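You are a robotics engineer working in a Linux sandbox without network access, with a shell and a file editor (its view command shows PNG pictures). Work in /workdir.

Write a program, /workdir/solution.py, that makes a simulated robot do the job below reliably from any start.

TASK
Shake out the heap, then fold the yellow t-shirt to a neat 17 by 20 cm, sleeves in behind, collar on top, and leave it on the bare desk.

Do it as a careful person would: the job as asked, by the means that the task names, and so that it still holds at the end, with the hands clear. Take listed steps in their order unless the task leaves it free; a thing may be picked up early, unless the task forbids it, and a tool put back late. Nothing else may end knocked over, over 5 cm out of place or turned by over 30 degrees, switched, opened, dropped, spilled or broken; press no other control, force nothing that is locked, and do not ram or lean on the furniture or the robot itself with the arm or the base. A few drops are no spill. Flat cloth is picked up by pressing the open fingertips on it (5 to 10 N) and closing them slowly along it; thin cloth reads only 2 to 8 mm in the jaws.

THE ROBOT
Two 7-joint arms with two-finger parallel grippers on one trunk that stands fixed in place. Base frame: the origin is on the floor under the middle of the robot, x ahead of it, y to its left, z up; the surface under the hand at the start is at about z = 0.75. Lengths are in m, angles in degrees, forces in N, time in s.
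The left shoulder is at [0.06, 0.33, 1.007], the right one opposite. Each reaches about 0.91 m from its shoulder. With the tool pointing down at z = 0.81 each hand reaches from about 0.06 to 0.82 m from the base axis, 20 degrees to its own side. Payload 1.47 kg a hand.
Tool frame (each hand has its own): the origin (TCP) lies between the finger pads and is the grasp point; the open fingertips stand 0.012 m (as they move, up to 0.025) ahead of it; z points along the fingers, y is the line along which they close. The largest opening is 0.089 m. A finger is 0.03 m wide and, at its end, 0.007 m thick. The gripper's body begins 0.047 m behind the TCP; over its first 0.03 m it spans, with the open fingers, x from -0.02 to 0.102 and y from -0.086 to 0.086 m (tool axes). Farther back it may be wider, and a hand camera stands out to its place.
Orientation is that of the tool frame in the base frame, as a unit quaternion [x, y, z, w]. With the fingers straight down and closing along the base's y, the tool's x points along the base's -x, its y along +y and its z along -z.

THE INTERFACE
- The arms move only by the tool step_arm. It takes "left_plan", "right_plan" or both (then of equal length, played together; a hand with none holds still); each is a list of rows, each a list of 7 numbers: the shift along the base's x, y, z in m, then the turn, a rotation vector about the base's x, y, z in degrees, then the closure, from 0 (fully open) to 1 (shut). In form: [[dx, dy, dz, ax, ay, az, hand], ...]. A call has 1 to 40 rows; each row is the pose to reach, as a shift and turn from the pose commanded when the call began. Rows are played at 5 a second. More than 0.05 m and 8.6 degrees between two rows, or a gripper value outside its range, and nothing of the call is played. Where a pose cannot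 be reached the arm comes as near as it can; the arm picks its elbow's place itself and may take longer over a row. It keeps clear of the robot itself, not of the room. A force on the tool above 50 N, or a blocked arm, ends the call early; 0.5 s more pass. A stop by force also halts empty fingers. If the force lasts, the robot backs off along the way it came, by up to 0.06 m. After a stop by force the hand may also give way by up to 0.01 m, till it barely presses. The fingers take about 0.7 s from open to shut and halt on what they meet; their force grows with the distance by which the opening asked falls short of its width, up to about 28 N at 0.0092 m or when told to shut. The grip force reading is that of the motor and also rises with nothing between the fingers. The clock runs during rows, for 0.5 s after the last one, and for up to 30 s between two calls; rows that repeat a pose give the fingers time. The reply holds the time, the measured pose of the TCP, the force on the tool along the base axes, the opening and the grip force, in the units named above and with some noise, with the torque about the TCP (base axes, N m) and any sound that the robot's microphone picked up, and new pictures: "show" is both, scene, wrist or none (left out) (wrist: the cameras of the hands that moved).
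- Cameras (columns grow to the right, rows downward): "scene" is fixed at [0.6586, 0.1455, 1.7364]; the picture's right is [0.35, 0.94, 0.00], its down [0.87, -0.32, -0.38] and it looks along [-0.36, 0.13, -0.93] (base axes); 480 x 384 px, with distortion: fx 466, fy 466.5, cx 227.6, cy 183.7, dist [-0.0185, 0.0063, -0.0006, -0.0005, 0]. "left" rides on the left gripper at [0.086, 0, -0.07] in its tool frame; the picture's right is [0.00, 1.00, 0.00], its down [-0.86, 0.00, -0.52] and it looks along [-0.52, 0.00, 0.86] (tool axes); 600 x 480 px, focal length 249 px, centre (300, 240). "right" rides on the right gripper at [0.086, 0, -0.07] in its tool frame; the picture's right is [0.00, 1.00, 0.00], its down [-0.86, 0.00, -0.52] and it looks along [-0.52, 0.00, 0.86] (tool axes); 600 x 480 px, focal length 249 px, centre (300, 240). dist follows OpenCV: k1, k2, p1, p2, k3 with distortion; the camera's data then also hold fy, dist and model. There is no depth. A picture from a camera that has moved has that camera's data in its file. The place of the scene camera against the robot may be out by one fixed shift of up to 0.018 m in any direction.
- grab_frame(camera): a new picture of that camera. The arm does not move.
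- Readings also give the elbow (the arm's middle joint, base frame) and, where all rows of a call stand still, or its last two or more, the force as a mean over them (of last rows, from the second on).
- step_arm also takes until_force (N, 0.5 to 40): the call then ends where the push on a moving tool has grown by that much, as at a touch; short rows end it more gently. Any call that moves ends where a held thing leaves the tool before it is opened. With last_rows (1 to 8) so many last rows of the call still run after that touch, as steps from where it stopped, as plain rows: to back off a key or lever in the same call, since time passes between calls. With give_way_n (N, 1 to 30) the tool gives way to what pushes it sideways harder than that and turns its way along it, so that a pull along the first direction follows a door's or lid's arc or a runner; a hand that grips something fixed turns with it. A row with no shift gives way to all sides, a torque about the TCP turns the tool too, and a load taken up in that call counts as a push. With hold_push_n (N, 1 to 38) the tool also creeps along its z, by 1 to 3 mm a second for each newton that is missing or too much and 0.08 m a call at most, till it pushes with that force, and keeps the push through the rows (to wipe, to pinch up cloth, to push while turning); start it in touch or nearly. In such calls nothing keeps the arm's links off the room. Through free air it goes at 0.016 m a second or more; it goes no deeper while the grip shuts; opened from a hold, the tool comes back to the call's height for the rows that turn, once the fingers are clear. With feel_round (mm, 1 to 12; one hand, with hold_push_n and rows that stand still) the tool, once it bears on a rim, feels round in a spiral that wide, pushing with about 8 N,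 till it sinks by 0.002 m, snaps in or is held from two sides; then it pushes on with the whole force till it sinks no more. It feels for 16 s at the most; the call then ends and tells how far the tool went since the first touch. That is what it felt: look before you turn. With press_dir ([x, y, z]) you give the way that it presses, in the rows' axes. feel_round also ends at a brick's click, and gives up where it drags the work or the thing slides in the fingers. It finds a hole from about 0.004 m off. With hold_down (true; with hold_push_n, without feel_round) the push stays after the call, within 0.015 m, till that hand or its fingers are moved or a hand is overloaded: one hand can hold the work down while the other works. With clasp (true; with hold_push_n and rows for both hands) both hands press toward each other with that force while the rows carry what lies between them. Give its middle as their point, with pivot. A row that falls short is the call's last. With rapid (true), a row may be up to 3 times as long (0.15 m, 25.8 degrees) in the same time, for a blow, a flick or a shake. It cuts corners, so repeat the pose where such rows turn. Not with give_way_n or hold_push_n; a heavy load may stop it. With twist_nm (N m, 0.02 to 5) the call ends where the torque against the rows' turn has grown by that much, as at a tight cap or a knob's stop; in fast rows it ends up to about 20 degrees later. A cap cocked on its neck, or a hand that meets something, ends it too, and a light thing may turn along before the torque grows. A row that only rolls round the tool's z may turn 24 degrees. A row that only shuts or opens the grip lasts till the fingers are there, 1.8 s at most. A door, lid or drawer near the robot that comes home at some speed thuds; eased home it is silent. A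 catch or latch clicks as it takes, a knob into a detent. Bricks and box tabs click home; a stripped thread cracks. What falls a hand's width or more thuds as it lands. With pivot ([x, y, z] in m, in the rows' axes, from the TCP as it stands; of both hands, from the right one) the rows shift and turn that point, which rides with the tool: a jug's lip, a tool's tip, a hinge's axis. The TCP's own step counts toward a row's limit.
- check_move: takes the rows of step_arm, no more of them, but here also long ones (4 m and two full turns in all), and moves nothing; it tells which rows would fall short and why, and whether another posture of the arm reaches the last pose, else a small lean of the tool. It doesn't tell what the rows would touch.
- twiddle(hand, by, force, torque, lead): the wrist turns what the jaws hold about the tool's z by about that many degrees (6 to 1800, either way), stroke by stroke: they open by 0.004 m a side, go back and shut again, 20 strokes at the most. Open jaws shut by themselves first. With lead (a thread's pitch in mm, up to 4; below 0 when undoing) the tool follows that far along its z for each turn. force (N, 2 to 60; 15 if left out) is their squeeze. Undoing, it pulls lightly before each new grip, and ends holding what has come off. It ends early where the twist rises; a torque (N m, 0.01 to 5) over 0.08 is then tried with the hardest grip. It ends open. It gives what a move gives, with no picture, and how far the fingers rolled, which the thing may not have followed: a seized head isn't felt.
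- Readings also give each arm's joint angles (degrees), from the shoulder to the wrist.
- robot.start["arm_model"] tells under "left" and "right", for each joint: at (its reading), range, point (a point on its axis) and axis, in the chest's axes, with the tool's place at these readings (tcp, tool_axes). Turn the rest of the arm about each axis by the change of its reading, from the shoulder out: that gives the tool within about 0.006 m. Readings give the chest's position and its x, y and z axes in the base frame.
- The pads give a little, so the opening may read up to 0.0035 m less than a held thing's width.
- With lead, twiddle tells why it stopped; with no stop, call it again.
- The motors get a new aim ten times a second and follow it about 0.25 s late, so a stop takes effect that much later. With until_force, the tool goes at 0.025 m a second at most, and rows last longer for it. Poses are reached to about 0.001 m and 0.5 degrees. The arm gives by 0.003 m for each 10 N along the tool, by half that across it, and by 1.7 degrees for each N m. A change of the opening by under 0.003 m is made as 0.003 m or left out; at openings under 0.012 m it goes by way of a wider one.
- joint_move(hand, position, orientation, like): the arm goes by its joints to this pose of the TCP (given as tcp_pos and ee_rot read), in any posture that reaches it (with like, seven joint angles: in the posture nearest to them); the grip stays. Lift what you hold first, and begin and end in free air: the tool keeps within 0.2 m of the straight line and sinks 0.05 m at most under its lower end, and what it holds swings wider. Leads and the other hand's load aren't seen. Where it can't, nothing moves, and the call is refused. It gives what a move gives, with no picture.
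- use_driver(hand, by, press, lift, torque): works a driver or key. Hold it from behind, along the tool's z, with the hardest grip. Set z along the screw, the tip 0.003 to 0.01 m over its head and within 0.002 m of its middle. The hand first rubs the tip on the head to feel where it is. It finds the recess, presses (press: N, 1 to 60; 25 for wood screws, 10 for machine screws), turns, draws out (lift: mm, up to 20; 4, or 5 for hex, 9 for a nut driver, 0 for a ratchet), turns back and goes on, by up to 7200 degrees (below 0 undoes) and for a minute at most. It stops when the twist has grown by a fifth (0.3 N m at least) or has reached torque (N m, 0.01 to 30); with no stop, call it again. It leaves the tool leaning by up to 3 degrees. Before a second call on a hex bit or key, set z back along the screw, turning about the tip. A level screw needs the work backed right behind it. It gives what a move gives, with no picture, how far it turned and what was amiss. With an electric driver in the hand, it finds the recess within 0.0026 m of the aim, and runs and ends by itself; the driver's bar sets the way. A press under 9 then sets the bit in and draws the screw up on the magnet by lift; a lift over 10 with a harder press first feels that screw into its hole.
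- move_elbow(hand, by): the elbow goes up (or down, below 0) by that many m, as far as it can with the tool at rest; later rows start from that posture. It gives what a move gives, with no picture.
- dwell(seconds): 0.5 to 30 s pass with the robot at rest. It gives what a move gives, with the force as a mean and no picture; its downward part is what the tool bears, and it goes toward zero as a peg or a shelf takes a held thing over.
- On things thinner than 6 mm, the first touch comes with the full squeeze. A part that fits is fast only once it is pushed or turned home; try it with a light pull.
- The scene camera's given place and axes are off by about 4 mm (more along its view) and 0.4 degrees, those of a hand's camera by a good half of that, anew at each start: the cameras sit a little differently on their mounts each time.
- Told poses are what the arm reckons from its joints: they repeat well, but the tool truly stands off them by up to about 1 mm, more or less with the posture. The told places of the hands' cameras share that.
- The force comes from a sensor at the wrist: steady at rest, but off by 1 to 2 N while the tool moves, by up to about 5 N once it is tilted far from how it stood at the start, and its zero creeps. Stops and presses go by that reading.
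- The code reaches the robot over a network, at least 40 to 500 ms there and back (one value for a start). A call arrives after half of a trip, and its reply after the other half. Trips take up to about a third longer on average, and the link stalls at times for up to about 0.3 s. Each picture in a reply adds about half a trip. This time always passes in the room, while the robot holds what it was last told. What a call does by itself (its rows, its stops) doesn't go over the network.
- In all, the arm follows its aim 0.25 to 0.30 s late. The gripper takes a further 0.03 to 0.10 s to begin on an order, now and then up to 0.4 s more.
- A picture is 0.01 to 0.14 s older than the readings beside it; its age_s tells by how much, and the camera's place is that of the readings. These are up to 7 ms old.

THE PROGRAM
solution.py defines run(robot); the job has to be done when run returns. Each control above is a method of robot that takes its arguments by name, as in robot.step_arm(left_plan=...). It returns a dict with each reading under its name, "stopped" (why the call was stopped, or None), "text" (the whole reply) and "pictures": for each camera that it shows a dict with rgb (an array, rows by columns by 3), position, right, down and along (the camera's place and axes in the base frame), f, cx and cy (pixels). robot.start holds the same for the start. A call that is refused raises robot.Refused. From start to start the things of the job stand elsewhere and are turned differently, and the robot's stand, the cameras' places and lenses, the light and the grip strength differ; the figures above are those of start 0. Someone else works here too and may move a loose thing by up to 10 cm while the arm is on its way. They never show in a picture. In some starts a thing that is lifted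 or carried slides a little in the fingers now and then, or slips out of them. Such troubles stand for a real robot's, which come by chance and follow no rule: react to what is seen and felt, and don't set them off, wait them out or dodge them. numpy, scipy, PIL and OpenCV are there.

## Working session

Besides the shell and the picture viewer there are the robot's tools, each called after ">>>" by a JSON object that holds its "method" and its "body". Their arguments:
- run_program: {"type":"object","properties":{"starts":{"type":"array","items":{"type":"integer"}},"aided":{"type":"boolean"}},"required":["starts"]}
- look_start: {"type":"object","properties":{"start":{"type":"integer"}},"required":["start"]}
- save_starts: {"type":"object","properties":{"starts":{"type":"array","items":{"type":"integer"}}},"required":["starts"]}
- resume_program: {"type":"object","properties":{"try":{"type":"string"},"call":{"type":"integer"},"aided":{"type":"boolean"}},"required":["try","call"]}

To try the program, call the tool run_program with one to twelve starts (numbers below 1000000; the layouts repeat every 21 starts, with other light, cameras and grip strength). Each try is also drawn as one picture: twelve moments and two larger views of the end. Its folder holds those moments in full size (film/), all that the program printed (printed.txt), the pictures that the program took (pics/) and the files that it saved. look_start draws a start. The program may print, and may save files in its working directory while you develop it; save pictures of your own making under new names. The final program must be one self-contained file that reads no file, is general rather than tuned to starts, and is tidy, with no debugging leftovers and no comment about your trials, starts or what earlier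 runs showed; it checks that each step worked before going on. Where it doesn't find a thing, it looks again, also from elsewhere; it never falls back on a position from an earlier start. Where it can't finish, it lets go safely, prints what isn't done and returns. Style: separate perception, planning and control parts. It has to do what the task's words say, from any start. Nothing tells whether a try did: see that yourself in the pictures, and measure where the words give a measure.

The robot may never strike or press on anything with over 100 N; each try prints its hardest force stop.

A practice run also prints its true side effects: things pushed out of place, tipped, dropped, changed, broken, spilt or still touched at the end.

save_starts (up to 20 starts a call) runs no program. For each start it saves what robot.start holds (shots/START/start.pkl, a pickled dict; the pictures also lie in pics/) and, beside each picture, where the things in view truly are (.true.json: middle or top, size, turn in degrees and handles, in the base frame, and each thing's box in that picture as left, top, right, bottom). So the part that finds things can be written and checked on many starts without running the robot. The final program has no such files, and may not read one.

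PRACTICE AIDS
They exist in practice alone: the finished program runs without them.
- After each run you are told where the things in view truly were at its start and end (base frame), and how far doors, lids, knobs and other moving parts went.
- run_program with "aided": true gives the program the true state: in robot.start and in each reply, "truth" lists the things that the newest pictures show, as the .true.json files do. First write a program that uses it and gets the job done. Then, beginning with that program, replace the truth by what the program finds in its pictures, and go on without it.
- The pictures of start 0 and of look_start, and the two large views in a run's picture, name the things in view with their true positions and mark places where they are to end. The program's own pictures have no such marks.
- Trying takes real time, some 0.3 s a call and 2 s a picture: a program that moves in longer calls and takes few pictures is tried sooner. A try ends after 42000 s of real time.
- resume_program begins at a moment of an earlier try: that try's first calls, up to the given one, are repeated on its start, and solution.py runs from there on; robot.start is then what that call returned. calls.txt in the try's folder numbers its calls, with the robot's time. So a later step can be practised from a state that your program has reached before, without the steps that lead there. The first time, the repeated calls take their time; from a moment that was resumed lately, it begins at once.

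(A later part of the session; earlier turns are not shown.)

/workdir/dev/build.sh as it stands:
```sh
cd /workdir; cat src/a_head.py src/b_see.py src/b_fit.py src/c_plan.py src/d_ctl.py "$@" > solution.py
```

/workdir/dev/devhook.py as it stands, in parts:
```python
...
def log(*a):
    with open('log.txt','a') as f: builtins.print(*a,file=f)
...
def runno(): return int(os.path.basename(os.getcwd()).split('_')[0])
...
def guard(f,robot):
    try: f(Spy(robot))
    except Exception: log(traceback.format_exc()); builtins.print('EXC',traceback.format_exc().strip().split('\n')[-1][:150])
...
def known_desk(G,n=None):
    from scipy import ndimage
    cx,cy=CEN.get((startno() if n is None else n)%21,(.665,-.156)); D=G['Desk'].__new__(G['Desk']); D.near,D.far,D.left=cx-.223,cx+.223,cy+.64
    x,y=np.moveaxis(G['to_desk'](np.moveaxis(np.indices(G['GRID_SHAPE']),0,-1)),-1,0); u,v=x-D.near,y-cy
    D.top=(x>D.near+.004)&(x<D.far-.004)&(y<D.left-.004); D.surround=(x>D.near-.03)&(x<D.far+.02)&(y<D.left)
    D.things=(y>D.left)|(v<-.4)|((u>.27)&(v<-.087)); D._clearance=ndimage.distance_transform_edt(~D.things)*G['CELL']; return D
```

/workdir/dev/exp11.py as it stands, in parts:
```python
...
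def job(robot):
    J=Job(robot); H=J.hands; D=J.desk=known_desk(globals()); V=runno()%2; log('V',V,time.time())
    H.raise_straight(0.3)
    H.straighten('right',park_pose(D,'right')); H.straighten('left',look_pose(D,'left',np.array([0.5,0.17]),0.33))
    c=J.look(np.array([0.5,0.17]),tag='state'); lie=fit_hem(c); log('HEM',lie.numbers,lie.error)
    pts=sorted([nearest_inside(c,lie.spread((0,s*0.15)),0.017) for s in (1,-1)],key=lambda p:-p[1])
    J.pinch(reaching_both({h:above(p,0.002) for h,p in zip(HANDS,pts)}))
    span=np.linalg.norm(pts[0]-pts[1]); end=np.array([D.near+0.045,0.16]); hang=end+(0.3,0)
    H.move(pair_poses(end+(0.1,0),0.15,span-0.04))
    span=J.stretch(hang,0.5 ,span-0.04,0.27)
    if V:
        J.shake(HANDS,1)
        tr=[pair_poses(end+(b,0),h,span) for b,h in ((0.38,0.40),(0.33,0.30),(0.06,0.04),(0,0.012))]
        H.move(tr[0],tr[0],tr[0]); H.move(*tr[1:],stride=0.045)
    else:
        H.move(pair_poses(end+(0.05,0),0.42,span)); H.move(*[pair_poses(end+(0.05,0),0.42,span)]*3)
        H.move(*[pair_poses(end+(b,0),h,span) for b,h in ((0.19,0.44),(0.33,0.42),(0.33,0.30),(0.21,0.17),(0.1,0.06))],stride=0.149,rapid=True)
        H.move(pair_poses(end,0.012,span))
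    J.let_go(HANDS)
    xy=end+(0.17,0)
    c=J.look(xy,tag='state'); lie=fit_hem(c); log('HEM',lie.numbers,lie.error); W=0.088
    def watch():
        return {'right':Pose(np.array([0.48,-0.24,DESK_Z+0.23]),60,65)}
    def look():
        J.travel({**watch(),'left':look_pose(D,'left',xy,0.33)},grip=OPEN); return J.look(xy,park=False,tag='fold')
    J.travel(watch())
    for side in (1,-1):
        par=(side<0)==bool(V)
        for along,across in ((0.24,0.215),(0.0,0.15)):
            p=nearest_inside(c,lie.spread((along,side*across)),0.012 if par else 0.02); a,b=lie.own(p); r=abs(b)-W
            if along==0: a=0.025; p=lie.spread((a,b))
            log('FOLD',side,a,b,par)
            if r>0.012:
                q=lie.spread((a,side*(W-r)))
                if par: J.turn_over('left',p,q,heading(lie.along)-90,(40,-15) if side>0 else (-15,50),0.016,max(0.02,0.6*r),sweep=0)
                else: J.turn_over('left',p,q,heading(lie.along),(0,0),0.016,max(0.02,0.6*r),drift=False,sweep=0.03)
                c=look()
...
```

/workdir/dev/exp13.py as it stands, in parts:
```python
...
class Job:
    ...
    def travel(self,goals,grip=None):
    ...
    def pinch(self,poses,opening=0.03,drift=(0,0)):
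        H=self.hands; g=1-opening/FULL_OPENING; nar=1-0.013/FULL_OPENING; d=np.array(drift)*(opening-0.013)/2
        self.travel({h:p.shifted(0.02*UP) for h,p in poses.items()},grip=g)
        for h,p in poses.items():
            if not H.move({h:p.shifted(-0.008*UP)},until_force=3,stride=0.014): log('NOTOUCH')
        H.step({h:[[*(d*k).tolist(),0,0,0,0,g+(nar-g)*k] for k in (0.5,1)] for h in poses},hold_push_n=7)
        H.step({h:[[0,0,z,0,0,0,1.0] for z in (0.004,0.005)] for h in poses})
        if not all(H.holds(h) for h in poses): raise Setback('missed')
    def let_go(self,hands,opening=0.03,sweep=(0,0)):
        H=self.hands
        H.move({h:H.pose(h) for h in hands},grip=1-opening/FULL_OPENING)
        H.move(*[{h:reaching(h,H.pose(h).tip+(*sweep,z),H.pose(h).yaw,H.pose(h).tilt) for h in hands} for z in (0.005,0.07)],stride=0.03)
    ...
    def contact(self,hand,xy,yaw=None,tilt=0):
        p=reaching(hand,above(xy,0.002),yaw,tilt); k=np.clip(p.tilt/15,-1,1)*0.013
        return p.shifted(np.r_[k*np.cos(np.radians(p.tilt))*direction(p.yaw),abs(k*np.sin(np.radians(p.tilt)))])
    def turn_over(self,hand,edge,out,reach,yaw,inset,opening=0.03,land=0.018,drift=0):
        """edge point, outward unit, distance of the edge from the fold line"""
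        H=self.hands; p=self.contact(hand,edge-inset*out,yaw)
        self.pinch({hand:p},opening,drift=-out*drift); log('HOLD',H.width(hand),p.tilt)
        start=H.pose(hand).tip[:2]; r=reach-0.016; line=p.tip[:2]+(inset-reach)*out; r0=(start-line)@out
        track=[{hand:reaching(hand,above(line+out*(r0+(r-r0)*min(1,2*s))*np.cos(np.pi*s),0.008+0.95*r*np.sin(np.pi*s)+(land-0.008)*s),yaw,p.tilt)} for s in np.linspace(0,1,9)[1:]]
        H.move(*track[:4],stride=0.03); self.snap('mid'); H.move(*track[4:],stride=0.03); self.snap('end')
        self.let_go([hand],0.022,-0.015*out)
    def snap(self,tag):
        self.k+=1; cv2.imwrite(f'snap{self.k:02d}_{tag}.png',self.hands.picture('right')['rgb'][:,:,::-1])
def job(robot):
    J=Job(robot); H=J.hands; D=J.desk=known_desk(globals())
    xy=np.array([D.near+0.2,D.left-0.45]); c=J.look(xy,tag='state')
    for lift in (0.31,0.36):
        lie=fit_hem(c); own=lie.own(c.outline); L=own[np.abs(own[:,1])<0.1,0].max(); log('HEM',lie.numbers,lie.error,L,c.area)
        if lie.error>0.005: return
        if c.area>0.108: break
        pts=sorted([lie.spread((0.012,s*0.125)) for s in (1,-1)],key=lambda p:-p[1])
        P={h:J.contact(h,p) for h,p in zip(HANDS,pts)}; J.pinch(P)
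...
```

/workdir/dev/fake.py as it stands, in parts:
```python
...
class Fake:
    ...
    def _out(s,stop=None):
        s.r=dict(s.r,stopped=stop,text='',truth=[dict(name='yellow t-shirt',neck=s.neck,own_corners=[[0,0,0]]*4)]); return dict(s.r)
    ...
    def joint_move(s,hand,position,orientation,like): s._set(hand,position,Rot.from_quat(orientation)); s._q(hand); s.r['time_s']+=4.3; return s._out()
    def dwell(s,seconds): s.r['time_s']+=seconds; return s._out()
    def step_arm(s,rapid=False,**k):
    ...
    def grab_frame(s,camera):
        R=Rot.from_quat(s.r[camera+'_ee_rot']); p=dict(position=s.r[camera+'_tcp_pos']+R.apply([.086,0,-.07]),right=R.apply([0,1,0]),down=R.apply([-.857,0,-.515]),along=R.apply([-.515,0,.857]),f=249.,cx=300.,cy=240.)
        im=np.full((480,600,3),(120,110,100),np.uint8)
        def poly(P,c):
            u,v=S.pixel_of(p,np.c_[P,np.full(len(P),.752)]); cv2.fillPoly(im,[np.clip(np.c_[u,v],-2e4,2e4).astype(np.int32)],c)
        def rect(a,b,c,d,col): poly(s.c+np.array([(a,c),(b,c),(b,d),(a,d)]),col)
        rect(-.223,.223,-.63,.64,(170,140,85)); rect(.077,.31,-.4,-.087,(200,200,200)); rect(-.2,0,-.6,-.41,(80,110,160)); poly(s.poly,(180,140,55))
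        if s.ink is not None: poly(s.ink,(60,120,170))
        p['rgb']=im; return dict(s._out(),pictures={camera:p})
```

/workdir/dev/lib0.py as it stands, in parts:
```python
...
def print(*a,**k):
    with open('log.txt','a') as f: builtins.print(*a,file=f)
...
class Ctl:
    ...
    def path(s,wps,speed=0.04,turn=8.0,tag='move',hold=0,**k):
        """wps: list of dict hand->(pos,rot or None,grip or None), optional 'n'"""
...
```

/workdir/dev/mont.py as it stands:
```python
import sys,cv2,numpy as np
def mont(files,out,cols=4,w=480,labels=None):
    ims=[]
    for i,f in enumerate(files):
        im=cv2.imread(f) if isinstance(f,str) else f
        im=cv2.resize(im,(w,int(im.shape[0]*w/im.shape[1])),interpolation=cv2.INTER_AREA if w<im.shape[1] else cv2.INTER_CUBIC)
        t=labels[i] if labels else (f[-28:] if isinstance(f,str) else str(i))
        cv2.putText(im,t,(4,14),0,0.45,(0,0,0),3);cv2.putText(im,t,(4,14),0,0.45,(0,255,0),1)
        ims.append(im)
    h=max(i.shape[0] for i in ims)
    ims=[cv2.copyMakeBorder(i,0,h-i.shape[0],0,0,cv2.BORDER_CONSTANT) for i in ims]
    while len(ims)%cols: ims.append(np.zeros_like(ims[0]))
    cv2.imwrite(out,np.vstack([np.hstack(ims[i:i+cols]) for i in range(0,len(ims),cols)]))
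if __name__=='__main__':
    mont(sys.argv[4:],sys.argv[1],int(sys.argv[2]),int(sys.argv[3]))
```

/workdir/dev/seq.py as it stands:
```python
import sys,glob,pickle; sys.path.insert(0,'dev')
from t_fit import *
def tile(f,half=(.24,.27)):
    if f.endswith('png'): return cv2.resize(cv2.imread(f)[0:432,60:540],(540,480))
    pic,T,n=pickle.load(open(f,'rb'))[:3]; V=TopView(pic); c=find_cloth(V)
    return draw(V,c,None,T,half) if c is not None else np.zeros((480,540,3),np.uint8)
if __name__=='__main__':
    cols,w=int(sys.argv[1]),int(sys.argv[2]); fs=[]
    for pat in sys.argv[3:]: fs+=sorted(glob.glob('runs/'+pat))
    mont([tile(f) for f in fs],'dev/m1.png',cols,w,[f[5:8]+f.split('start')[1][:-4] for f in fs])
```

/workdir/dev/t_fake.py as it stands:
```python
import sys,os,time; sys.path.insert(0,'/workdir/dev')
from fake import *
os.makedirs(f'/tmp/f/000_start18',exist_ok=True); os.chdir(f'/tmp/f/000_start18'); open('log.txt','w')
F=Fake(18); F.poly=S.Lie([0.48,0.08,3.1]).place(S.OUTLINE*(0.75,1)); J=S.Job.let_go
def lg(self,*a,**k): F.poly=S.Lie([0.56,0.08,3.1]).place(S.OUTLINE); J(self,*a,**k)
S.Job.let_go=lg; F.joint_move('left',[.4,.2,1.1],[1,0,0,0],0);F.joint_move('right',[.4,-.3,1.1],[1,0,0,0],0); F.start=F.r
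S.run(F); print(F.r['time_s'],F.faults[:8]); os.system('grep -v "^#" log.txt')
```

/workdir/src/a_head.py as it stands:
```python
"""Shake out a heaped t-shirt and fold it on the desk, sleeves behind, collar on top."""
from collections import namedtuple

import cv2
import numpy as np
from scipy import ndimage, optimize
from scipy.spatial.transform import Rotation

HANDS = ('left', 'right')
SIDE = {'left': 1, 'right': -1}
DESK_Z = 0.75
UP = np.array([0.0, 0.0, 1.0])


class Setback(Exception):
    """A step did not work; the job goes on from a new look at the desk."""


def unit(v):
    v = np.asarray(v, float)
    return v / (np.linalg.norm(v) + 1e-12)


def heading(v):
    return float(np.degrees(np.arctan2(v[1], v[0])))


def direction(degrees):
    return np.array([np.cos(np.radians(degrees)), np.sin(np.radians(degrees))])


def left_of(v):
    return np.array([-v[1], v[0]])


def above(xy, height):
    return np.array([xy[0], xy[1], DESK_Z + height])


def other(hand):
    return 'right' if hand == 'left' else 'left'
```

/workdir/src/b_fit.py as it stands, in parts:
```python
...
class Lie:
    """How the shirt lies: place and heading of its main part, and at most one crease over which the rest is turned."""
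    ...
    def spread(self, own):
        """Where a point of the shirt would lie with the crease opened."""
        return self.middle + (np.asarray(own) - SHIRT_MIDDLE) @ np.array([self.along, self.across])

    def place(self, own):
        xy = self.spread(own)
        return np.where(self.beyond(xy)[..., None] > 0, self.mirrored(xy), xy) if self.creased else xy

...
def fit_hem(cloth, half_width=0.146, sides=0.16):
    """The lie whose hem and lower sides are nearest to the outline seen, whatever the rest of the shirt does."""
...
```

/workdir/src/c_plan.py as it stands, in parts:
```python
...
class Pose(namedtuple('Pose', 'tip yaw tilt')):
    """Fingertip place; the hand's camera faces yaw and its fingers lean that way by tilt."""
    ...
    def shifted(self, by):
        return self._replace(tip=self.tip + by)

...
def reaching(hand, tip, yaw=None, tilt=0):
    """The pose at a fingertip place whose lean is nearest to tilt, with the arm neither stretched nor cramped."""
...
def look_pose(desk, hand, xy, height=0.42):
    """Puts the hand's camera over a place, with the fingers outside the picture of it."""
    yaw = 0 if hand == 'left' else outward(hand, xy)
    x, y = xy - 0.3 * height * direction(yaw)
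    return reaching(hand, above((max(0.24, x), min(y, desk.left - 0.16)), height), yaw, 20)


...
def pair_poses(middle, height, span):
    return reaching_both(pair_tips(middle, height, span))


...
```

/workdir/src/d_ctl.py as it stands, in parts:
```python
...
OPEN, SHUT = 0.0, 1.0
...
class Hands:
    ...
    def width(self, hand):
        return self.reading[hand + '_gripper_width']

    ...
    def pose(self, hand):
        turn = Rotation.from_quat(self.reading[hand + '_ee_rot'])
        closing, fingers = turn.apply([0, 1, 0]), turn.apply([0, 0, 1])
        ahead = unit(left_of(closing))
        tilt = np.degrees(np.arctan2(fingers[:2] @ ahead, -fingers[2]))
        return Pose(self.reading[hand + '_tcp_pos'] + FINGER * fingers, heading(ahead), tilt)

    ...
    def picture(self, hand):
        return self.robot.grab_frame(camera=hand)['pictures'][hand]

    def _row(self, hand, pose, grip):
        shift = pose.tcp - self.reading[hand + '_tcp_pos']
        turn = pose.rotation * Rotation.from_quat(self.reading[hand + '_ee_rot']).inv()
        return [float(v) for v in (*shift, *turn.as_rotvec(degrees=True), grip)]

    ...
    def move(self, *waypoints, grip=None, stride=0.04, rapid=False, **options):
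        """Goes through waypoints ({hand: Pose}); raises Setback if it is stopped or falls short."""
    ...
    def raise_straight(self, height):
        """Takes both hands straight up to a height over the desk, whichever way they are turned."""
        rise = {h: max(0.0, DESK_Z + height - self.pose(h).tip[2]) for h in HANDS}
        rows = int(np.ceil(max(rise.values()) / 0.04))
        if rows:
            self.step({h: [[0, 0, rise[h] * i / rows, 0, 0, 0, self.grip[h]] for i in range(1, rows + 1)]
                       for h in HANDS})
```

View /workdir/dev/m1.png

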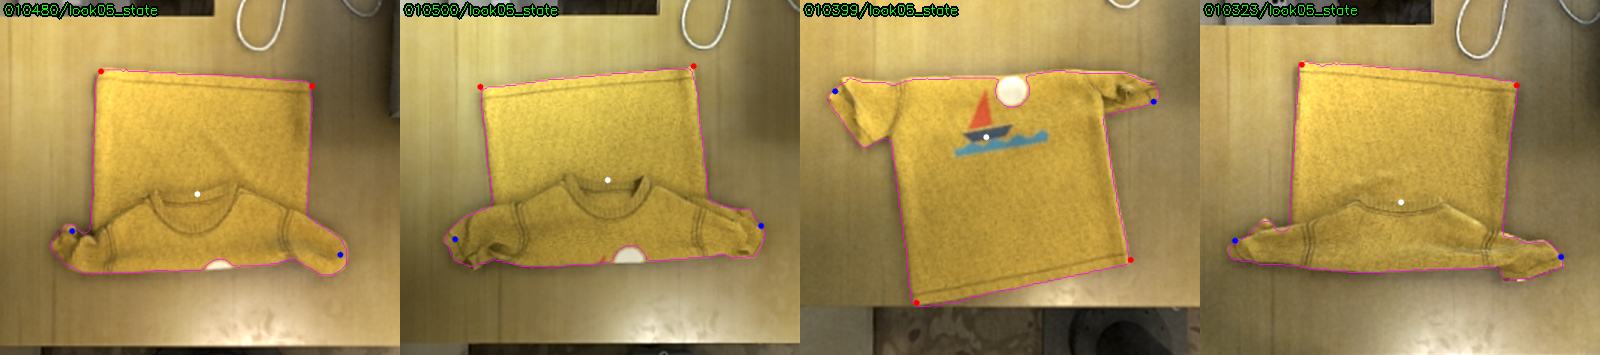

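>>> {"method": "resume_program", "body": {"try": "010_start480", "call": 84, "aided": true}}

```text
start 480: the program ran to its end; ended at 287 s after 79 calls; force stops 0; side effects: none; picture: runs/013_start480/film.png
truly, at the start (base frame, m): bare desk top [0.565, -0.106, 0.75], turned -90.0 degrees; yellow t-shirt middle [0.55, 0.36, 0.784], its own corners (two of the hem, then the upper outer ends) [[0.459, 0.314, 0.753], [0.551, 0.324, 0.751], [0.629, 0.299, 0.754], [0.502, 0.449, 0.751]], the middle of its top edge [0.638, 0.414, 0.761], 23% lying open
truly, at the end (base frame, m): bare desk top [0.565, -0.106, 0.75], turned -90.0 degrees; yellow t-shirt middle [0.669, 0.082, 0.77], its own corners (two of the hem, then the upper outer ends) [[0.735, 0.207, 0.752], [0.752, 0.014, 0.77], [0.634, 0.083, 0.779], [0.593, 0.125, 0.796]], the middle of its top edge [0.758, 0.079, 0.776], 31% lying open; blue towel middle [0.487, -0.612, 0.771], its own corners [[0.493, -0.567, 0.753], [0.561, -0.679, 0.753], [0.492, -0.73, 0.758], [0.384, -0.527, 0.754]], 29% lying open; white box middle [0.762, -0.35, 0.825], turned -93.0 degrees
```

```bash
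cd /workdir; grep -v '^#' runs/013_start480/log.txt | grep -v TEXT; python3 dev/seq.py 4 440 '013_*/look*'; python3 - <<'E'
import sys,glob,cv2; sys.path.insert(0,'dev')
from mont import mont
fs=sorted(glob.glob('runs/013_*/snap*'))
mont([cv2.imread(f)[20:320,120:480] for f in fs],'dev/m2.png',5,380,[f[-14:-4] for f in fs])
E
```

```text
HEM [0.51970965 0.0753189  3.09150418] 0.0011706960349174512 0.2767481612825057 0.083048
HEM [0.57333271 0.07990162 3.17483017] 0.002908369940796416 0.37482329065914305 0.10836799999999999
HEM [0.57333271 0.07990162 3.17483017] 0.002908369940796416 0.10836799999999999
FOLD -1 0.25377473505027265 0.1683106683094375
HOLD 0.0048 0.0
FOLD -1 0.021033844472267638 0.12655329946324345
HOLD 0.0041 2.5
FOLD 1 0.2509482178284903 0.16796899328251033
HOLD 0.0048 0.0
FOLD 1 0.013018217492538092 0.1138458472160279
HOLD 0.0048 25.0
LEN -0.0026970715086119257 0.3600334694788435
HOLD 0.0032 0.0
RECT ((0.6794161796569824, 0.07795419543981552), (0.21407027542591095, 0.2307901829481125), 23.45902442932129) 0.035676
```

View /workdir/dev/m1.png

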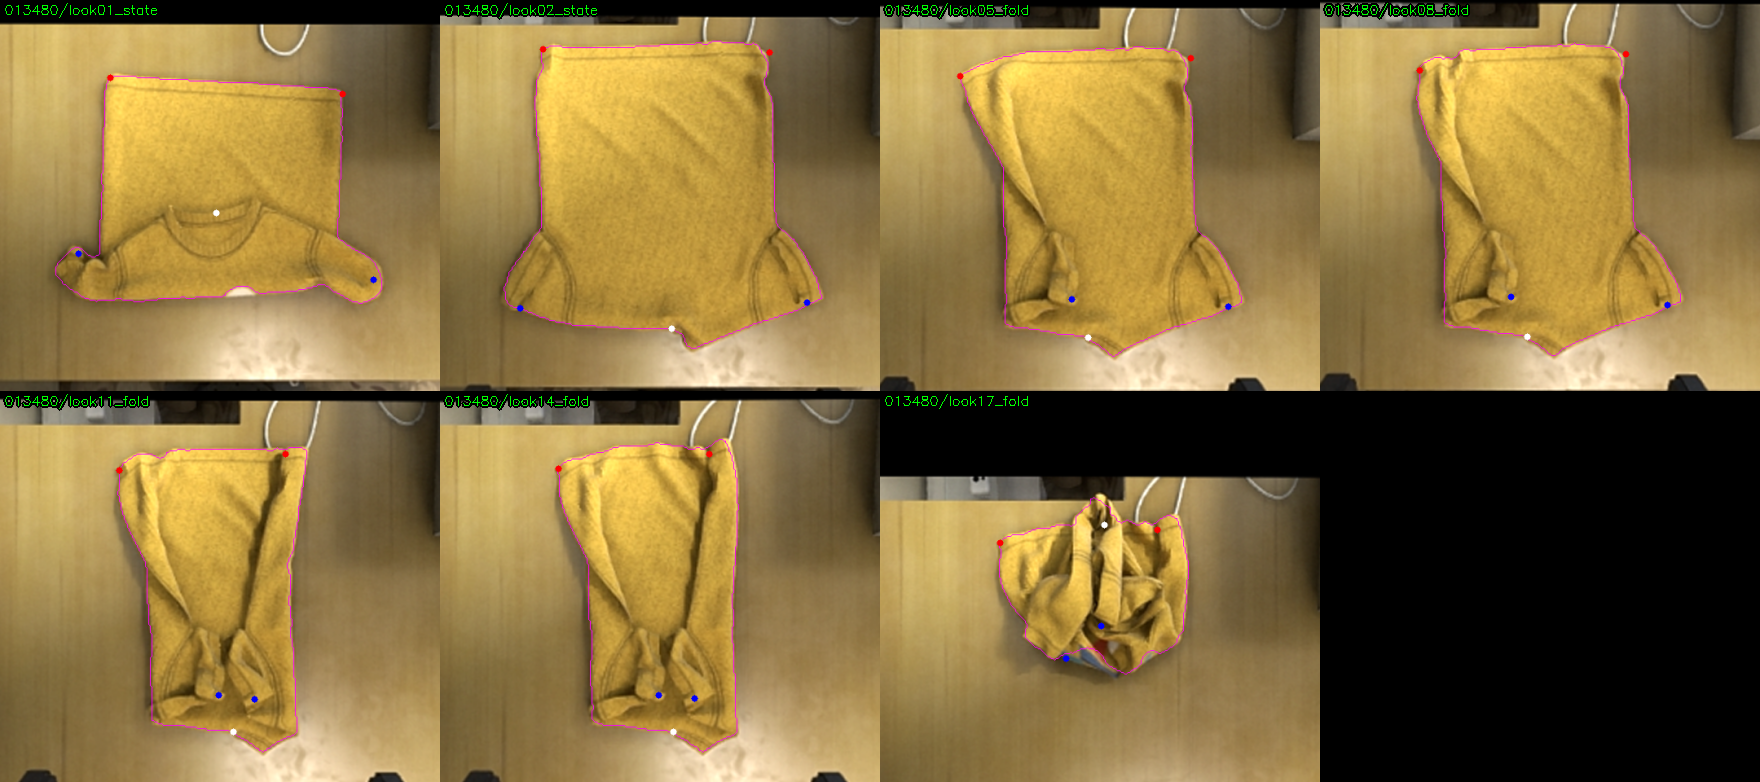

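View /workdir/dev/m2.png

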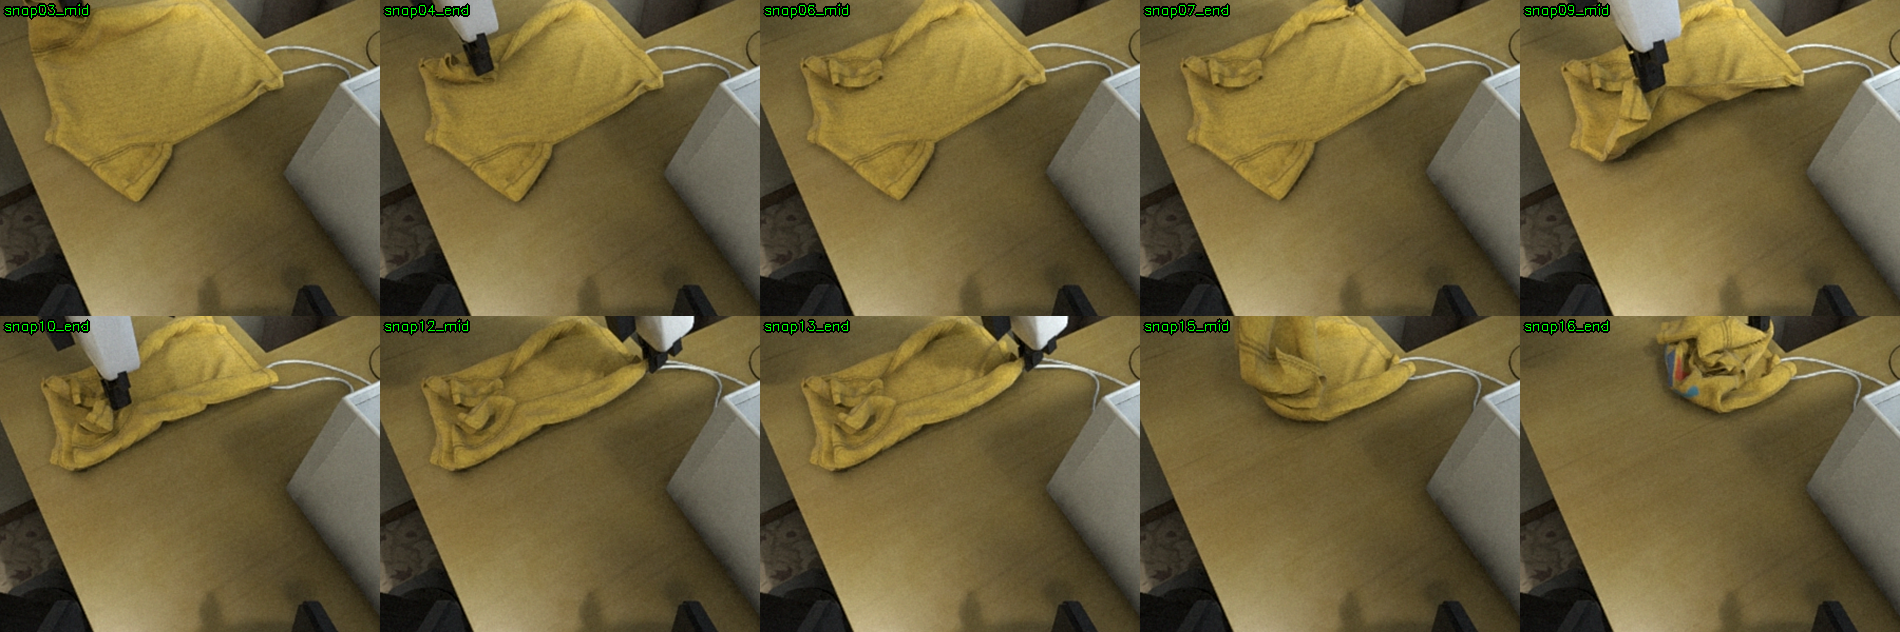

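```bash
cd /workdir
python3 - <<'E'
s=open('dev/exp13.py').read()
s=s[:s.index('def job(robot)')]
s=s.replace("r=reach-0.016;","r=reach-hook;").replace("land=0.018,drift=0)","land=0.018,drift=0,hook=0.016)").replace("self.snap('mid'); ","")
s+='''    def slide(self,hand,xy,yaw,to,turn):
        H=self.hands; p=reaching(hand,above(xy,-0.010),yaw)
        self.travel({hand:p.shifted(0.03*UP)},grip=0.1)
        H.move({hand:p.shifted(-0.008*UP)},until_force=1.5,stride=0.014)
        p=H.pose(hand); q=p._replace(tip=np.r_[to,p.tip[2]],yaw=p.yaw+turn)
        H.move({hand:q},stride=0.015,hold_push_n=3,press_dir=[0,0,-1])
        H.move({hand:H.pose(hand).shifted(0.08*UP)})
def package(c,along):
    (x,y),(a,b),ang=cv2.minAreaRect(c.outline.astype(np.float32)); d=direction(ang if a>b else ang+90); d=d*np.sign(d@along)
    lie=Lie([x,y,np.radians(heading(d))])
    for _ in range(2):
        own=lie.own(c.points); A=np.arange(own[:,0].min()+0.03,own[:,0].max()-0.05,0.02)
        M=np.array([(s.min(),s.max()) for a in A for s in [own[np.abs(own[:,0]-a)<0.005,1]]]); k,m=np.polyfit(A,M.mean(1),1)
        low=np.percentile(own[np.abs(own[:,1]-m)<0.06,0],0.5)
        lie=Lie([*lie.spread((low+0.19,m+k*(low+0.19))),lie.numbers[2]+np.arctan(k)])
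    log('WIDTHS',(np.diff(M,axis=1).ravel()*1000).round()); return lie
def job(robot):
    J=Job(robot); H=J.hands; D=J.desk=known_desk(globals())
    xy=np.array([D.near+0.2,D.left-0.45]); c=J.look(xy,tag='state')
    for lift in (0.25,0.31):
        lie=fit_hem(c); own=lie.own(c.outline); L=own[np.abs(own[:,1])<0.1,0].max(); log('HEM',lie.numbers,lie.error,L,c.area)
        if lie.error>0.005: return
        if c.area>0.102: break
        pts=sorted([lie.spread((0.012,s*0.125)) for s in (1,-1)],key=lambda p:-p[1])
        P={h:J.contact(h,p) for h,p in zip(HANDS,pts)}; J.pinch(P)
        y=max(lie.middle[1],D.left-0.64+0.17); span=0.255; x0=(pts[0][0]+pts[1][0])/2; xc=x0-L+0.01; xe=D.near+0.385
        at=lambda x,h,y=y:pair_poses(np.array([x,y]),h,span)
        H.move({h:reaching(h,p.tip+(-0.02,0,0.08)) for h,p in P.items()},at(xc+0.14,0.21),at(xc,0.26),at(xc-0.09,lift-0.015),at(xc-0.09,lift-0.015),at(xc-0.09,lift-0.015),at(xc,lift+0.015))
        H.move(at(xe-0.18,0.19),at(xe-0.06,0.05),at(xe,0.012))
        J.let_go(HANDS); c=J.look(np.array([D.near+0.22,y]),tag='state')
    lie=fit_hem(c); log('HEM',lie.numbers,lie.error,c.area); xy=c.centre
    if lie.error>0.005 or c.area<0.1: return
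    W=0.087
    watch={'right':Pose(np.array([D.near+0.13,xy[1]-0.38,DESK_Z+0.22]),70,60)}
    def look():
        J.travel({**watch,'left':look_pose(D,'left',xy,0.33)},grip=OPEN); return J.look(xy,park=False,tag='fold')
    J.travel(watch)
    for a0,a1 in ((0.012,0.022),(0.235,0.255)):
        for side in (-1,1):
            out=side*lie.across
            own=lie.own(c.outline)*(1,side); band=own[(own[:,0]>a0)&(own[:,0]<a1)]; a,b=band[band[:,1].argmax()]; log('FOLD',side,a,b)
            if b>W+0.025:
                try: J.turn_over('left',lie.spread((a,side*b)),out,b-W,heading(-lie.along),0.008,hook=0.016 if a0>0.1 else 0.002 if side<0 else -0.008)
                except Setback as e: log('SETBACK',e); J.let_go(['left'])
                c=look()
    lie=package(c,lie.along)
    try: J.slide('left',lie.spread((0.17,0)),heading(-lie.along),lie.spread((0.17,0))+(0.01,0.04),12)
    except (Setback,robot.Refused) as e: log('SETBACK',e); H.raise_straight(0.1)
    c=look(); lie=package(c,lie.along); own=lie.own(c.outline)
    hinge=0.182; goals={}
    for h in HANDS:
        s=-SIDE[h]; top=own[np.abs(own[:,1]-s*0.062)<0.012,0].max(); log('TOP',h,top)
        goals[h]=J.contact(h,lie.spread((top-0.018,s*0.064)),heading(-lie.along)-SIDE[h]*42,42)
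    J.travel({h:p.shifted((0,SIDE[h]*0.06,0.1)) for h,p in goals.items()},grip=0.66)
    for yaw in (0,20,42):
        for tilt in (0,25,45):
            for span in (0.16,0.12,0.08):
                P={h:Pose(above((0.5,SIDE[h]*span/2),0.1),-SIDE[h]*yaw,tilt) for h in HANDS}
                r=robot._r.check_move(**{h+'_plan':[H._row(h,P[h],0.66)] for h in HANDS}); log('CHK',yaw,tilt,span,r['text'][:200].replace('\\n',' '))
    J.pinch(goals); rows=[]
    P={h:H.pose(h) for h in HANDS}
    for s in np.linspace(0,1,11)[1:]:
        row={}
        for h in HANDS:
            a,b=lie.own(P[h].tip[:2]); r=a-hinge
            row[h]=reaching(h,above(lie.spread((hinge+r*np.cos(np.pi*s),b)),0.01+0.9*r*np.sin(np.pi*s)+0.025*s),P[h].yaw,P[h].tilt)
        rows.append(row)
    H.move(*rows[:5],stride=0.03); cv2.imwrite('snap90_scene.png',H.picture('scene')['rgb'][:,:,::-1]); H.move(*rows[5:],stride=0.03)
    J.let_go(HANDS,0.025); xy=lie.spread((0.1,0))
    J.travel({h:H.pose(h).shifted((0,SIDE[h]*0.1,0.05)) for h in HANDS})
    c=look(); log('RECT',cv2.minAreaRect(c.outline.astype(np.float32)),c.area); J.snap('final')
def run(robot): guard(job,robot)
'''
open('dev/exp14.py','w').write(s)
f=open('dev/fake.py').read()
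f=f.replace("    def dwell(","    def check_move(s,**k): return dict(text='')\n    def dwell(").replace("        R=Rot.from_quat(s.r[camera+'_ee_rot']); p=","        if camera=='scene': return dict(s._out(),pictures={camera:dict(rgb=np.zeros((9,9,3),np.uint8))})\n        R=Rot.from_quat(s.r[camera+'_ee_rot']); p=")
open('dev/fake.py','w').write(f)
E
sh dev/build.sh dev/exp14.py; python3 dev/t_fake.py | grep -v CHK
```

```text
HEM [0.48177662 0.08042024 3.09859103] 0.0017288621723113762 0.28395048350957597 0.088868
HEM [0.56118144 0.08026101 3.10172913] 0.0006646843317761624 0.3776657401711201 0.11828799999999999
HEM [0.56118144 0.08026101 3.10172913] 0.0006646843317761624 0.11828799999999999
FOLD -1 0.014894101029210766 0.1468341319942396
HOLD 0.003 2.5
FOLD 1 0.021242734766415916 0.14565124345156086
HOLD 0.003 22.5
FOLD -1 0.2520558500843311 0.22144180442218842
HOLD 0.003 0.0
FOLD 1 0.2544249499389921 0.22100411020001562
HOLD 0.003 0.0
WIDTHS [ 74. 110. 118. 324. 344. 354. 366. 376. 376. 366. 366. 370. 380. 370.
 360. 350. 338. 328. 314. 106.]
WIDTHS [ 74. 110. 118. 324. 344. 354. 366. 376. 376. 366. 366. 370. 380. 370.
 360. 350. 338. 328. 314. 106.]
TOP left 0.4273010978229248
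TOP right 0.37563336159197486
RECT ((0.5627411007881165, 0.08200964331626892), (0.4585745334625244, 0.3773709535598755), 87.87891387939453) 0.11833199999999999
141.40000000000006 [('right', array([0.6 , 0.13, 0.94]), np.float64(0.005)), ('right', array([0.6 , 0.15, 0.94]), np.float64(0.019)), ('right', array([0.61, 0.2 , 0.93]), np.float64(0.058)), ('right', array([0.61, 0.25, 0.89]), np.float64(0.086)), ('right', array([0.61, 0.28, 0.83]), np.float64(0.094)), ('right', array([0.61, 0.28, 0.81]), np.float64(0.094)), ('right', array([0.61, 0.28, 0.81]), np.float64(0.094)), ('right', array([0.61, 0.28, 0.81]), np.float64(0.095))]
```

>>> {"method": "resume_program", "body": {"try": "010_start480", "call": 84, "aided": true}}

```text
start 480: the program ran to its end; ended at 323 s after 112 calls; force stops 0; side effects: none; picture: runs/014_start480/film.png
truly, at the start (base frame, m): bare desk top [0.565, -0.106, 0.75], turned -90.0 degrees; yellow t-shirt middle [0.55, 0.36, 0.784], its own corners (two of the hem, then the upper outer ends) [[0.459, 0.314, 0.753], [0.551, 0.324, 0.751], [0.629, 0.299, 0.754], [0.502, 0.449, 0.751]], the middle of its top edge [0.638, 0.414, 0.761], 23% lying open
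truly, at the end (base frame, m): bare desk top [0.565, -0.106, 0.75], turned -90.0 degrees; yellow t-shirt middle [0.697, 0.146, 0.765], its own corners (two of the hem, then the upper outer ends) [[0.726, 0.289, 0.753], [0.743, 0.124, 0.763], [0.754, 0.167, 0.755], [0.734, 0.115, 0.769]], the middle of its top edge [0.719, 0.156, 0.784], 29% lying open; white box middle [0.762, -0.35, 0.825], turned -93.0 degrees; blue towel middle [0.487, -0.612, 0.771], its own corners [[0.493, -0.567, 0.753], [0.561, -0.679, 0.753], [0.492, -0.73, 0.758], [0.384, -0.527, 0.754]], 29% lying open
```

```bash
cd /workdir; grep -v '^#' runs/014_start480/log.txt | grep -v TEXT | cut -c1-190; python3 dev/seq.py 4 440 '014_*/look*' '014_*/snap9*' '014_*/snap*final*'
```

```text
HEM [0.51994656 0.0755441  3.0917737 ] 0.001040342913406082 0.2764490398046204 0.082976
HEM [0.5523221  0.08180281 3.18267468] 0.002905158621220626 0.367890190795427 0.11208
HEM [0.5523221  0.08180281 3.18267468] 0.002905158621220626 0.11208
FOLD -1 0.02070223994853762 0.1333565689513615
HOLD 0.0041 0.0
FOLD 1 0.015722625116610267 0.13507443416885495
HOLD 0.0024 22.5
FOLD -1 0.2533817600103484 0.2189850743908785
HOLD 0.0028 0.0
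FOLD 1 0.2453104211420608 0.21771488380567694
HOLD 0.0036 0.0
WIDTHS [193. 195. 195. 191. 190. 188. 189. 187. 184. 182. 173. 169. 169. 164.
 162. 159.]
WIDTHS [194. 193. 194. 193. 191. 192. 193. 191. 187. 186. 180. 175. 170. 168.
 166. 160.]
TOP left 0.3738874089604911
TOP right 0.3716781147054136
CHK 0 0 0.16 every row is in reach
CHK 0 0 0.12 every row is in reach
CHK 0 0 0.08 left hand would fall short: row 1 (row 1: the arm would meet the other arm; short by 0.007 m and 1.0 degrees; another posture of the arm reaches the last pose)
CHK 0 25 0.16 every row is in reach
CHK 0 25 0.12 every row is in reach
CHK 0 25 0.08 every row is in reach
CHK 0 45 0.16 every row is in reach
CHK 0 45 0.12 every row is in reach
CHK 0 45 0.08 left hand would fall short: row 1 (row 1: the arm would meet the other arm; short by 0.018 m and 4.0 degrees; another posture of the arm reaches the last pose) right hand would
CHK 20 0 0.16 every row is in reach
CHK 20 0 0.12 every row is in reach
CHK 20 0 0.08 every row is in reach
CHK 20 25 0.16 every row is in reach
CHK 20 25 0.12 every row is in reach
CHK 20 25 0.08 every row is in reach
CHK 20 45 0.16 every row is in reach
CHK 20 45 0.12 every row is in reach
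CHK 20 45 0.08 every row is in reach
CHK 42 0 0.16 every row is in reach
CHK 42 0 0.12 every row is in reach
CHK 42 0 0.08 every row is in reach
CHK 42 25 0.16 every row is in reach
CHK 42 25 0.12 every row is in reach
CHK 42 25 0.08 every row is in reach
CHK 42 45 0.16 every row is in reach
CHK 42 45 0.12 every row is in reach
CHK 42 45 0.08 every row is in reach
RECT ((0.6854003071784973, 0.16480013728141785), (0.18657425045967102, 0.2270517349243164), 18.434734344482422) 0.034755999999999995
```

View /workdir/dev/m1.png

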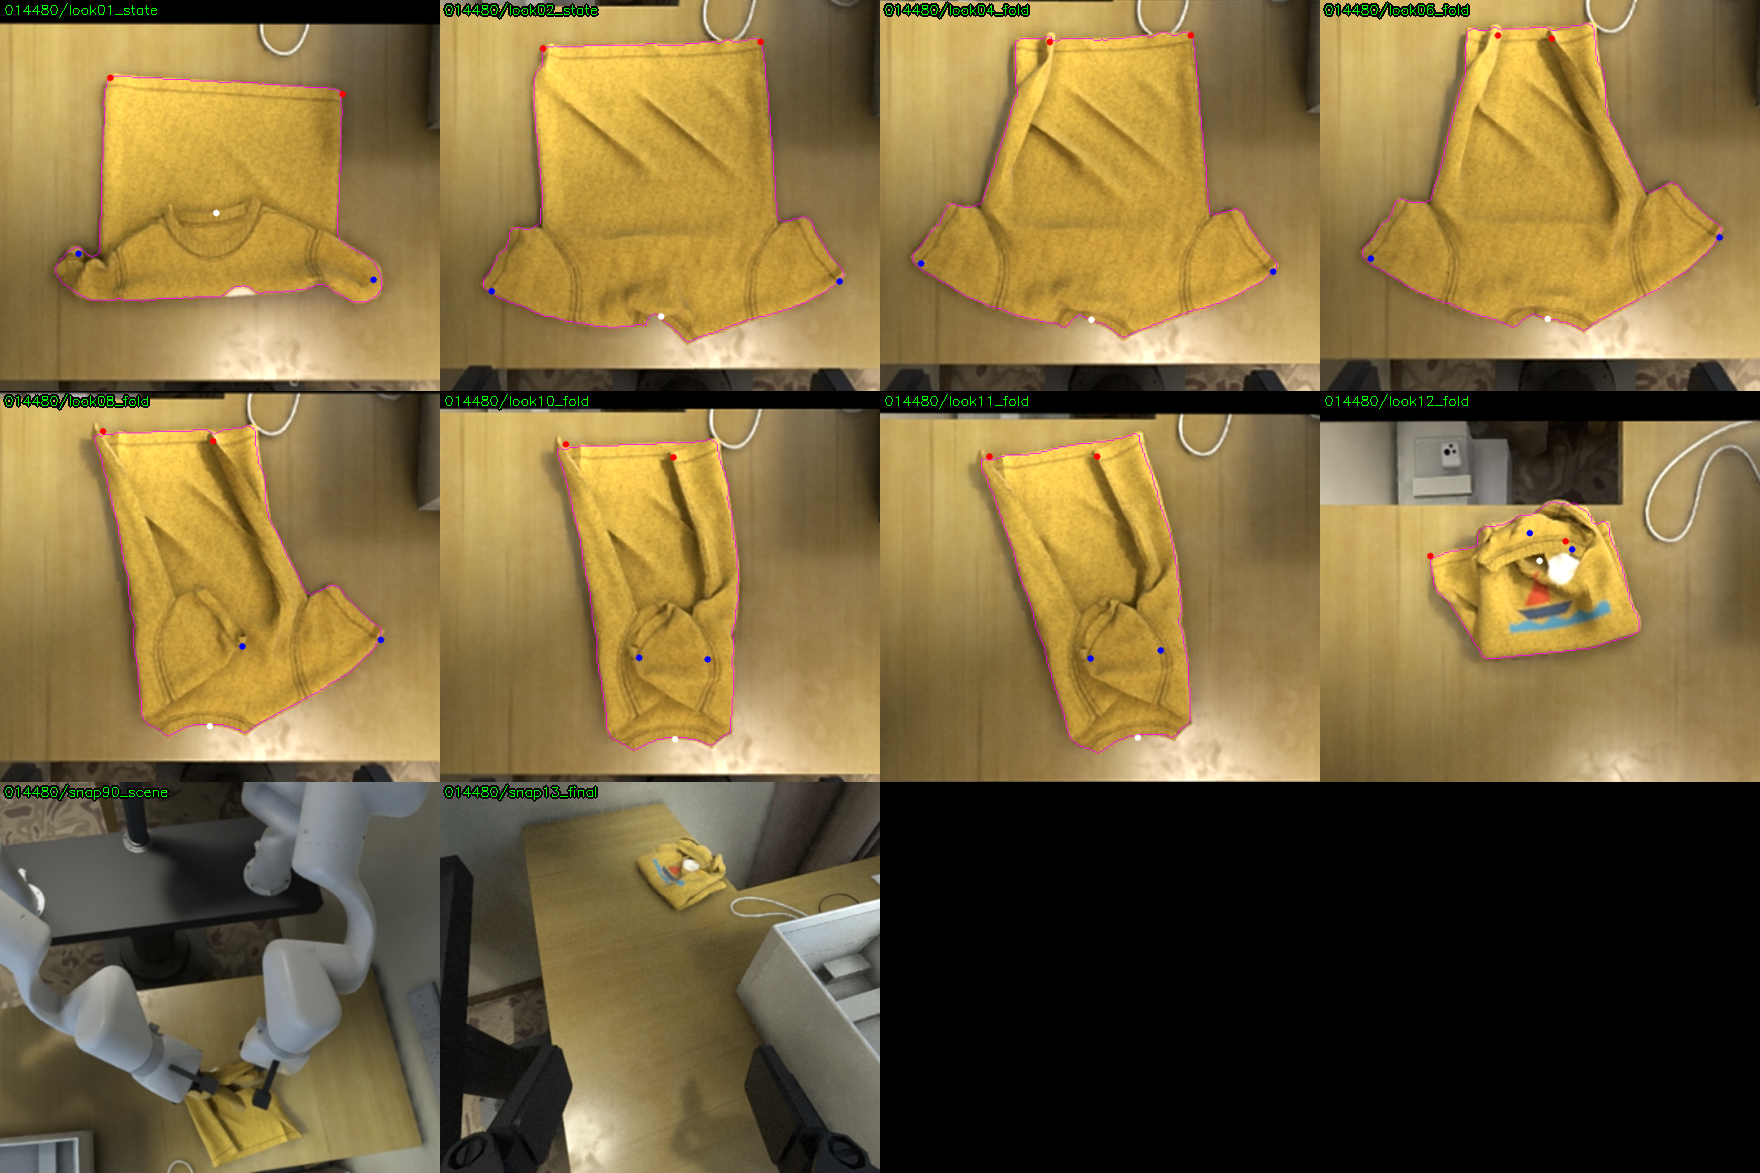

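```bash
cd /workdir
python3 - <<'E'
s=open('dev/exp14.py').read()
a=s.index('    def turn_over'); b=s.index('    def snap')
s=s[:a]+'''    def turn_over(self,poses,way,lengths,opening=0.03,land=0.018,sweep=0.015,snap=False):
        H=self.hands
        self.pinch(poses,opening); log('HOLD',[(H.width(h),p.tilt) for h,p in poses.items()])
        track=[{h:p._replace(tip=above(p.tip[:2]+way*lengths[h]*(1-np.cos(np.pi*s))/2,p.tip[2]-DESK_Z+0.006+0.45*lengths[h]*np.sin(np.pi*s)+(land-0.008)*s)) for h,p in poses.items()} for s in np.linspace(0,1,9)[1:]]
        if len(poses)==1: track=[{h:reaching(h,p.tip,p.yaw,p.tilt) for h,p in w.items()} for w in track]
        if snap:
            H.move(*track[:5],stride=0.03); self.snap('mid',snap); H.move(*track[5:],stride=0.03); self.snap('end',snap)
        else: H.move(*track,stride=0.03)
        H.move({h:H.pose(h) for h in poses},grip=0.75)
        H.move(*[{h:H.pose(h).shifted((*(way*sweep),z)) for h in poses} for z in (0.005,0.07)],stride=0.03)
'''+s[b:]
s=s.replace("def snap(self,tag):","def snap(self,tag,cam='right'):").replace("picture('right')","picture(cam)")
a=s.index('    for a0,a1 in ((0.012'); b=s.index('def run(')
s=s[:a]+'''    V=runno()%2
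    for a0,a1 in ((0.012,0.022),(0.235,0.255)):
        for side in (-1,1):
            out=side*lie.across
            own=lie.own(c.outline)*(1,side); band=own[(own[:,0]>a0)&(own[:,0]<a1)]; a,b=band[band[:,1].argmax()]; log('FOLD',side,a,b)
            end=0.018 if a0<0.1 else 2*0.091-b+0.016
            try: J.turn_over({'left':J.contact('left',lie.spread((a,side*(b-0.008))),heading(-lie.along))},-out,{'left':b-0.008-end})
            except Setback as e: log('SETBACK',e); J.let_go(['left'])
        c=look()
    lie=package(c,lie.along); yaw=heading(-lie.along); xy=np.array([D.near+0.15,0.1])
    try: J.slide('left',lie.spread((0.19,0)),yaw-45,xy,90-yaw)
    except (Setback,robot.Refused) as e: log('SETBACK',e); H.raise_straight(0.1)
    c=look(); lie=package(c,(0,-1)); own=lie.own(c.outline); yaw=heading(lie.across)
    top=lambda b:own[np.abs(own[:,1]-b)<0.01,0].max()
    if V:
        t=top(0); log('TOP',t)
        J.travel({'right':Pose(np.array([D.near+0.13,xy[1]-0.42,DESK_Z+0.2]),70,60)})
        J.turn_over({'left':J.contact('left',lie.spread((t-0.01,0)),yaw)},-lie.along,{'left':t-0.01-(2*0.198-t+0.016)},0.035,0.03,0.025,'right')
    else:
        goals={}; lengths={}
        for h,b,tilt in (('left',0.066,0),('right',-0.07,42)):
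            t=top(b); log('TOP',t); goals[h]=J.contact(h,lie.spread((t-0.012,b)),yaw,tilt); lengths[h]=t-0.012-(2*0.198-t+0.018)
        J.travel({'left':goals['left'].shifted((0.02,0,0.12)),'right':goals['right'].shifted((0,-0.15,0.1))})
        J.turn_over(goals,-lie.along,lengths,0.04,0.03,0.025,'scene')
        J.travel({'right':H.pose('right').shifted((0,-0.2,0.05))})
    xy=lie.spread((0.1,0))
    c=look(); log('RECT',cv2.minAreaRect(c.outline.astype(np.float32)),c.area); J.snap('final')
'''+s[b:]
open('dev/exp15.py','w').write(s)
E
sh dev/build.sh dev/exp15.py; cat > dev/t_fake.py <<'E'
import sys,os,time; sys.path.insert(0,'/workdir/dev')
from fake import *
J=S.Job.let_go; SL=S.Job.slide; PK=S.package
for V in (0,1):
    os.makedirs(f'/tmp/f/00{V}_start18',exist_ok=True); os.chdir(f'/tmp/f/00{V}_start18'); open('log.txt','w')
    F=Fake(18); F.poly=S.Lie([0.48,0.08,3.1]).place(S.OUTLINE*(0.75,1)); N=np.clip(S.OUTLINE,(-1,-.088),(1,.088))
    def lg(self,*a,**k): F.poly=S.Lie([0.55,0.08,3.1]).place(S.OUTLINE); J(self,*a,**k)
    def sl(self,*a): F.poly=S.Lie([0.49,0.1,-1.55]).place(N); SL(self,*a)
    S.package=lambda c,al: PK(c,al) if c.area<0.09 else S.Lie([0.55,0.08,3.1])
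    S.Job.let_go=lg; S.Job.slide=sl; F.joint_move('left',[.4,.2,1.1],[1,0,0,0],0);F.joint_move('right',[.4,-.3,1.1],[1,0,0,0],0); F.start=F.r
    S.run(F); print(F.r['time_s'],F.faults[:8]); os.system('grep -v "^#" log.txt | tail -8')
E
python3 dev/t_fake.py
```

```text
FOLD 1 0.25343274380480324 0.22153539201139402
HOLD [(0.003, np.float64(0.0))]
WIDTHS [176. 176. 176. 176. 174. 174. 174. 176. 174. 176. 176. 176. 176. 176.
 176.]
TOP 0.3646234004868257
TOP 0.36003456986111637
HOLD [(0.003, np.float64(0.0)), (0.003, np.float64(42.5))]
RECT ((0.4906873404979706, 0.10363370925188065), (0.17916414141654968, 0.37772440910339355), 1.1457653045654297) 0.064932
HOLD [(0.003, np.float64(0.0))]
FOLD 1 0.25343274380480324 0.22153539201139402
HOLD [(0.003, np.float64(0.0))]
WIDTHS [176. 176. 176. 176. 174. 174. 174. 176. 174. 176. 176. 176. 176. 176.
 176.]
TOP 0.36357012095063324
HOLD [(0.003, np.float64(0.0))]
RECT ((0.4906873404979706, 0.10363370925188065), (0.17916414141654968, 0.37772440910339355), 1.1457653045654297) 0.064932
127.80000000000005 [('right', array([ 0.42, -0.06,  0.77]), np.float64(0.033)), ('right', array([ 0.42, -0.06,  0.77]), np.float64(0.033)), ('right', array([ 0.42, -0.06,  0.77]), np.float64(0.033)), ('right', array([ 0.42, -0.06,  0.77]), np.float64(0.025)), ('right', array([ 0.42, -0.06,  0.78]), np.float64(0.022))]
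122.20000000000005 []
```

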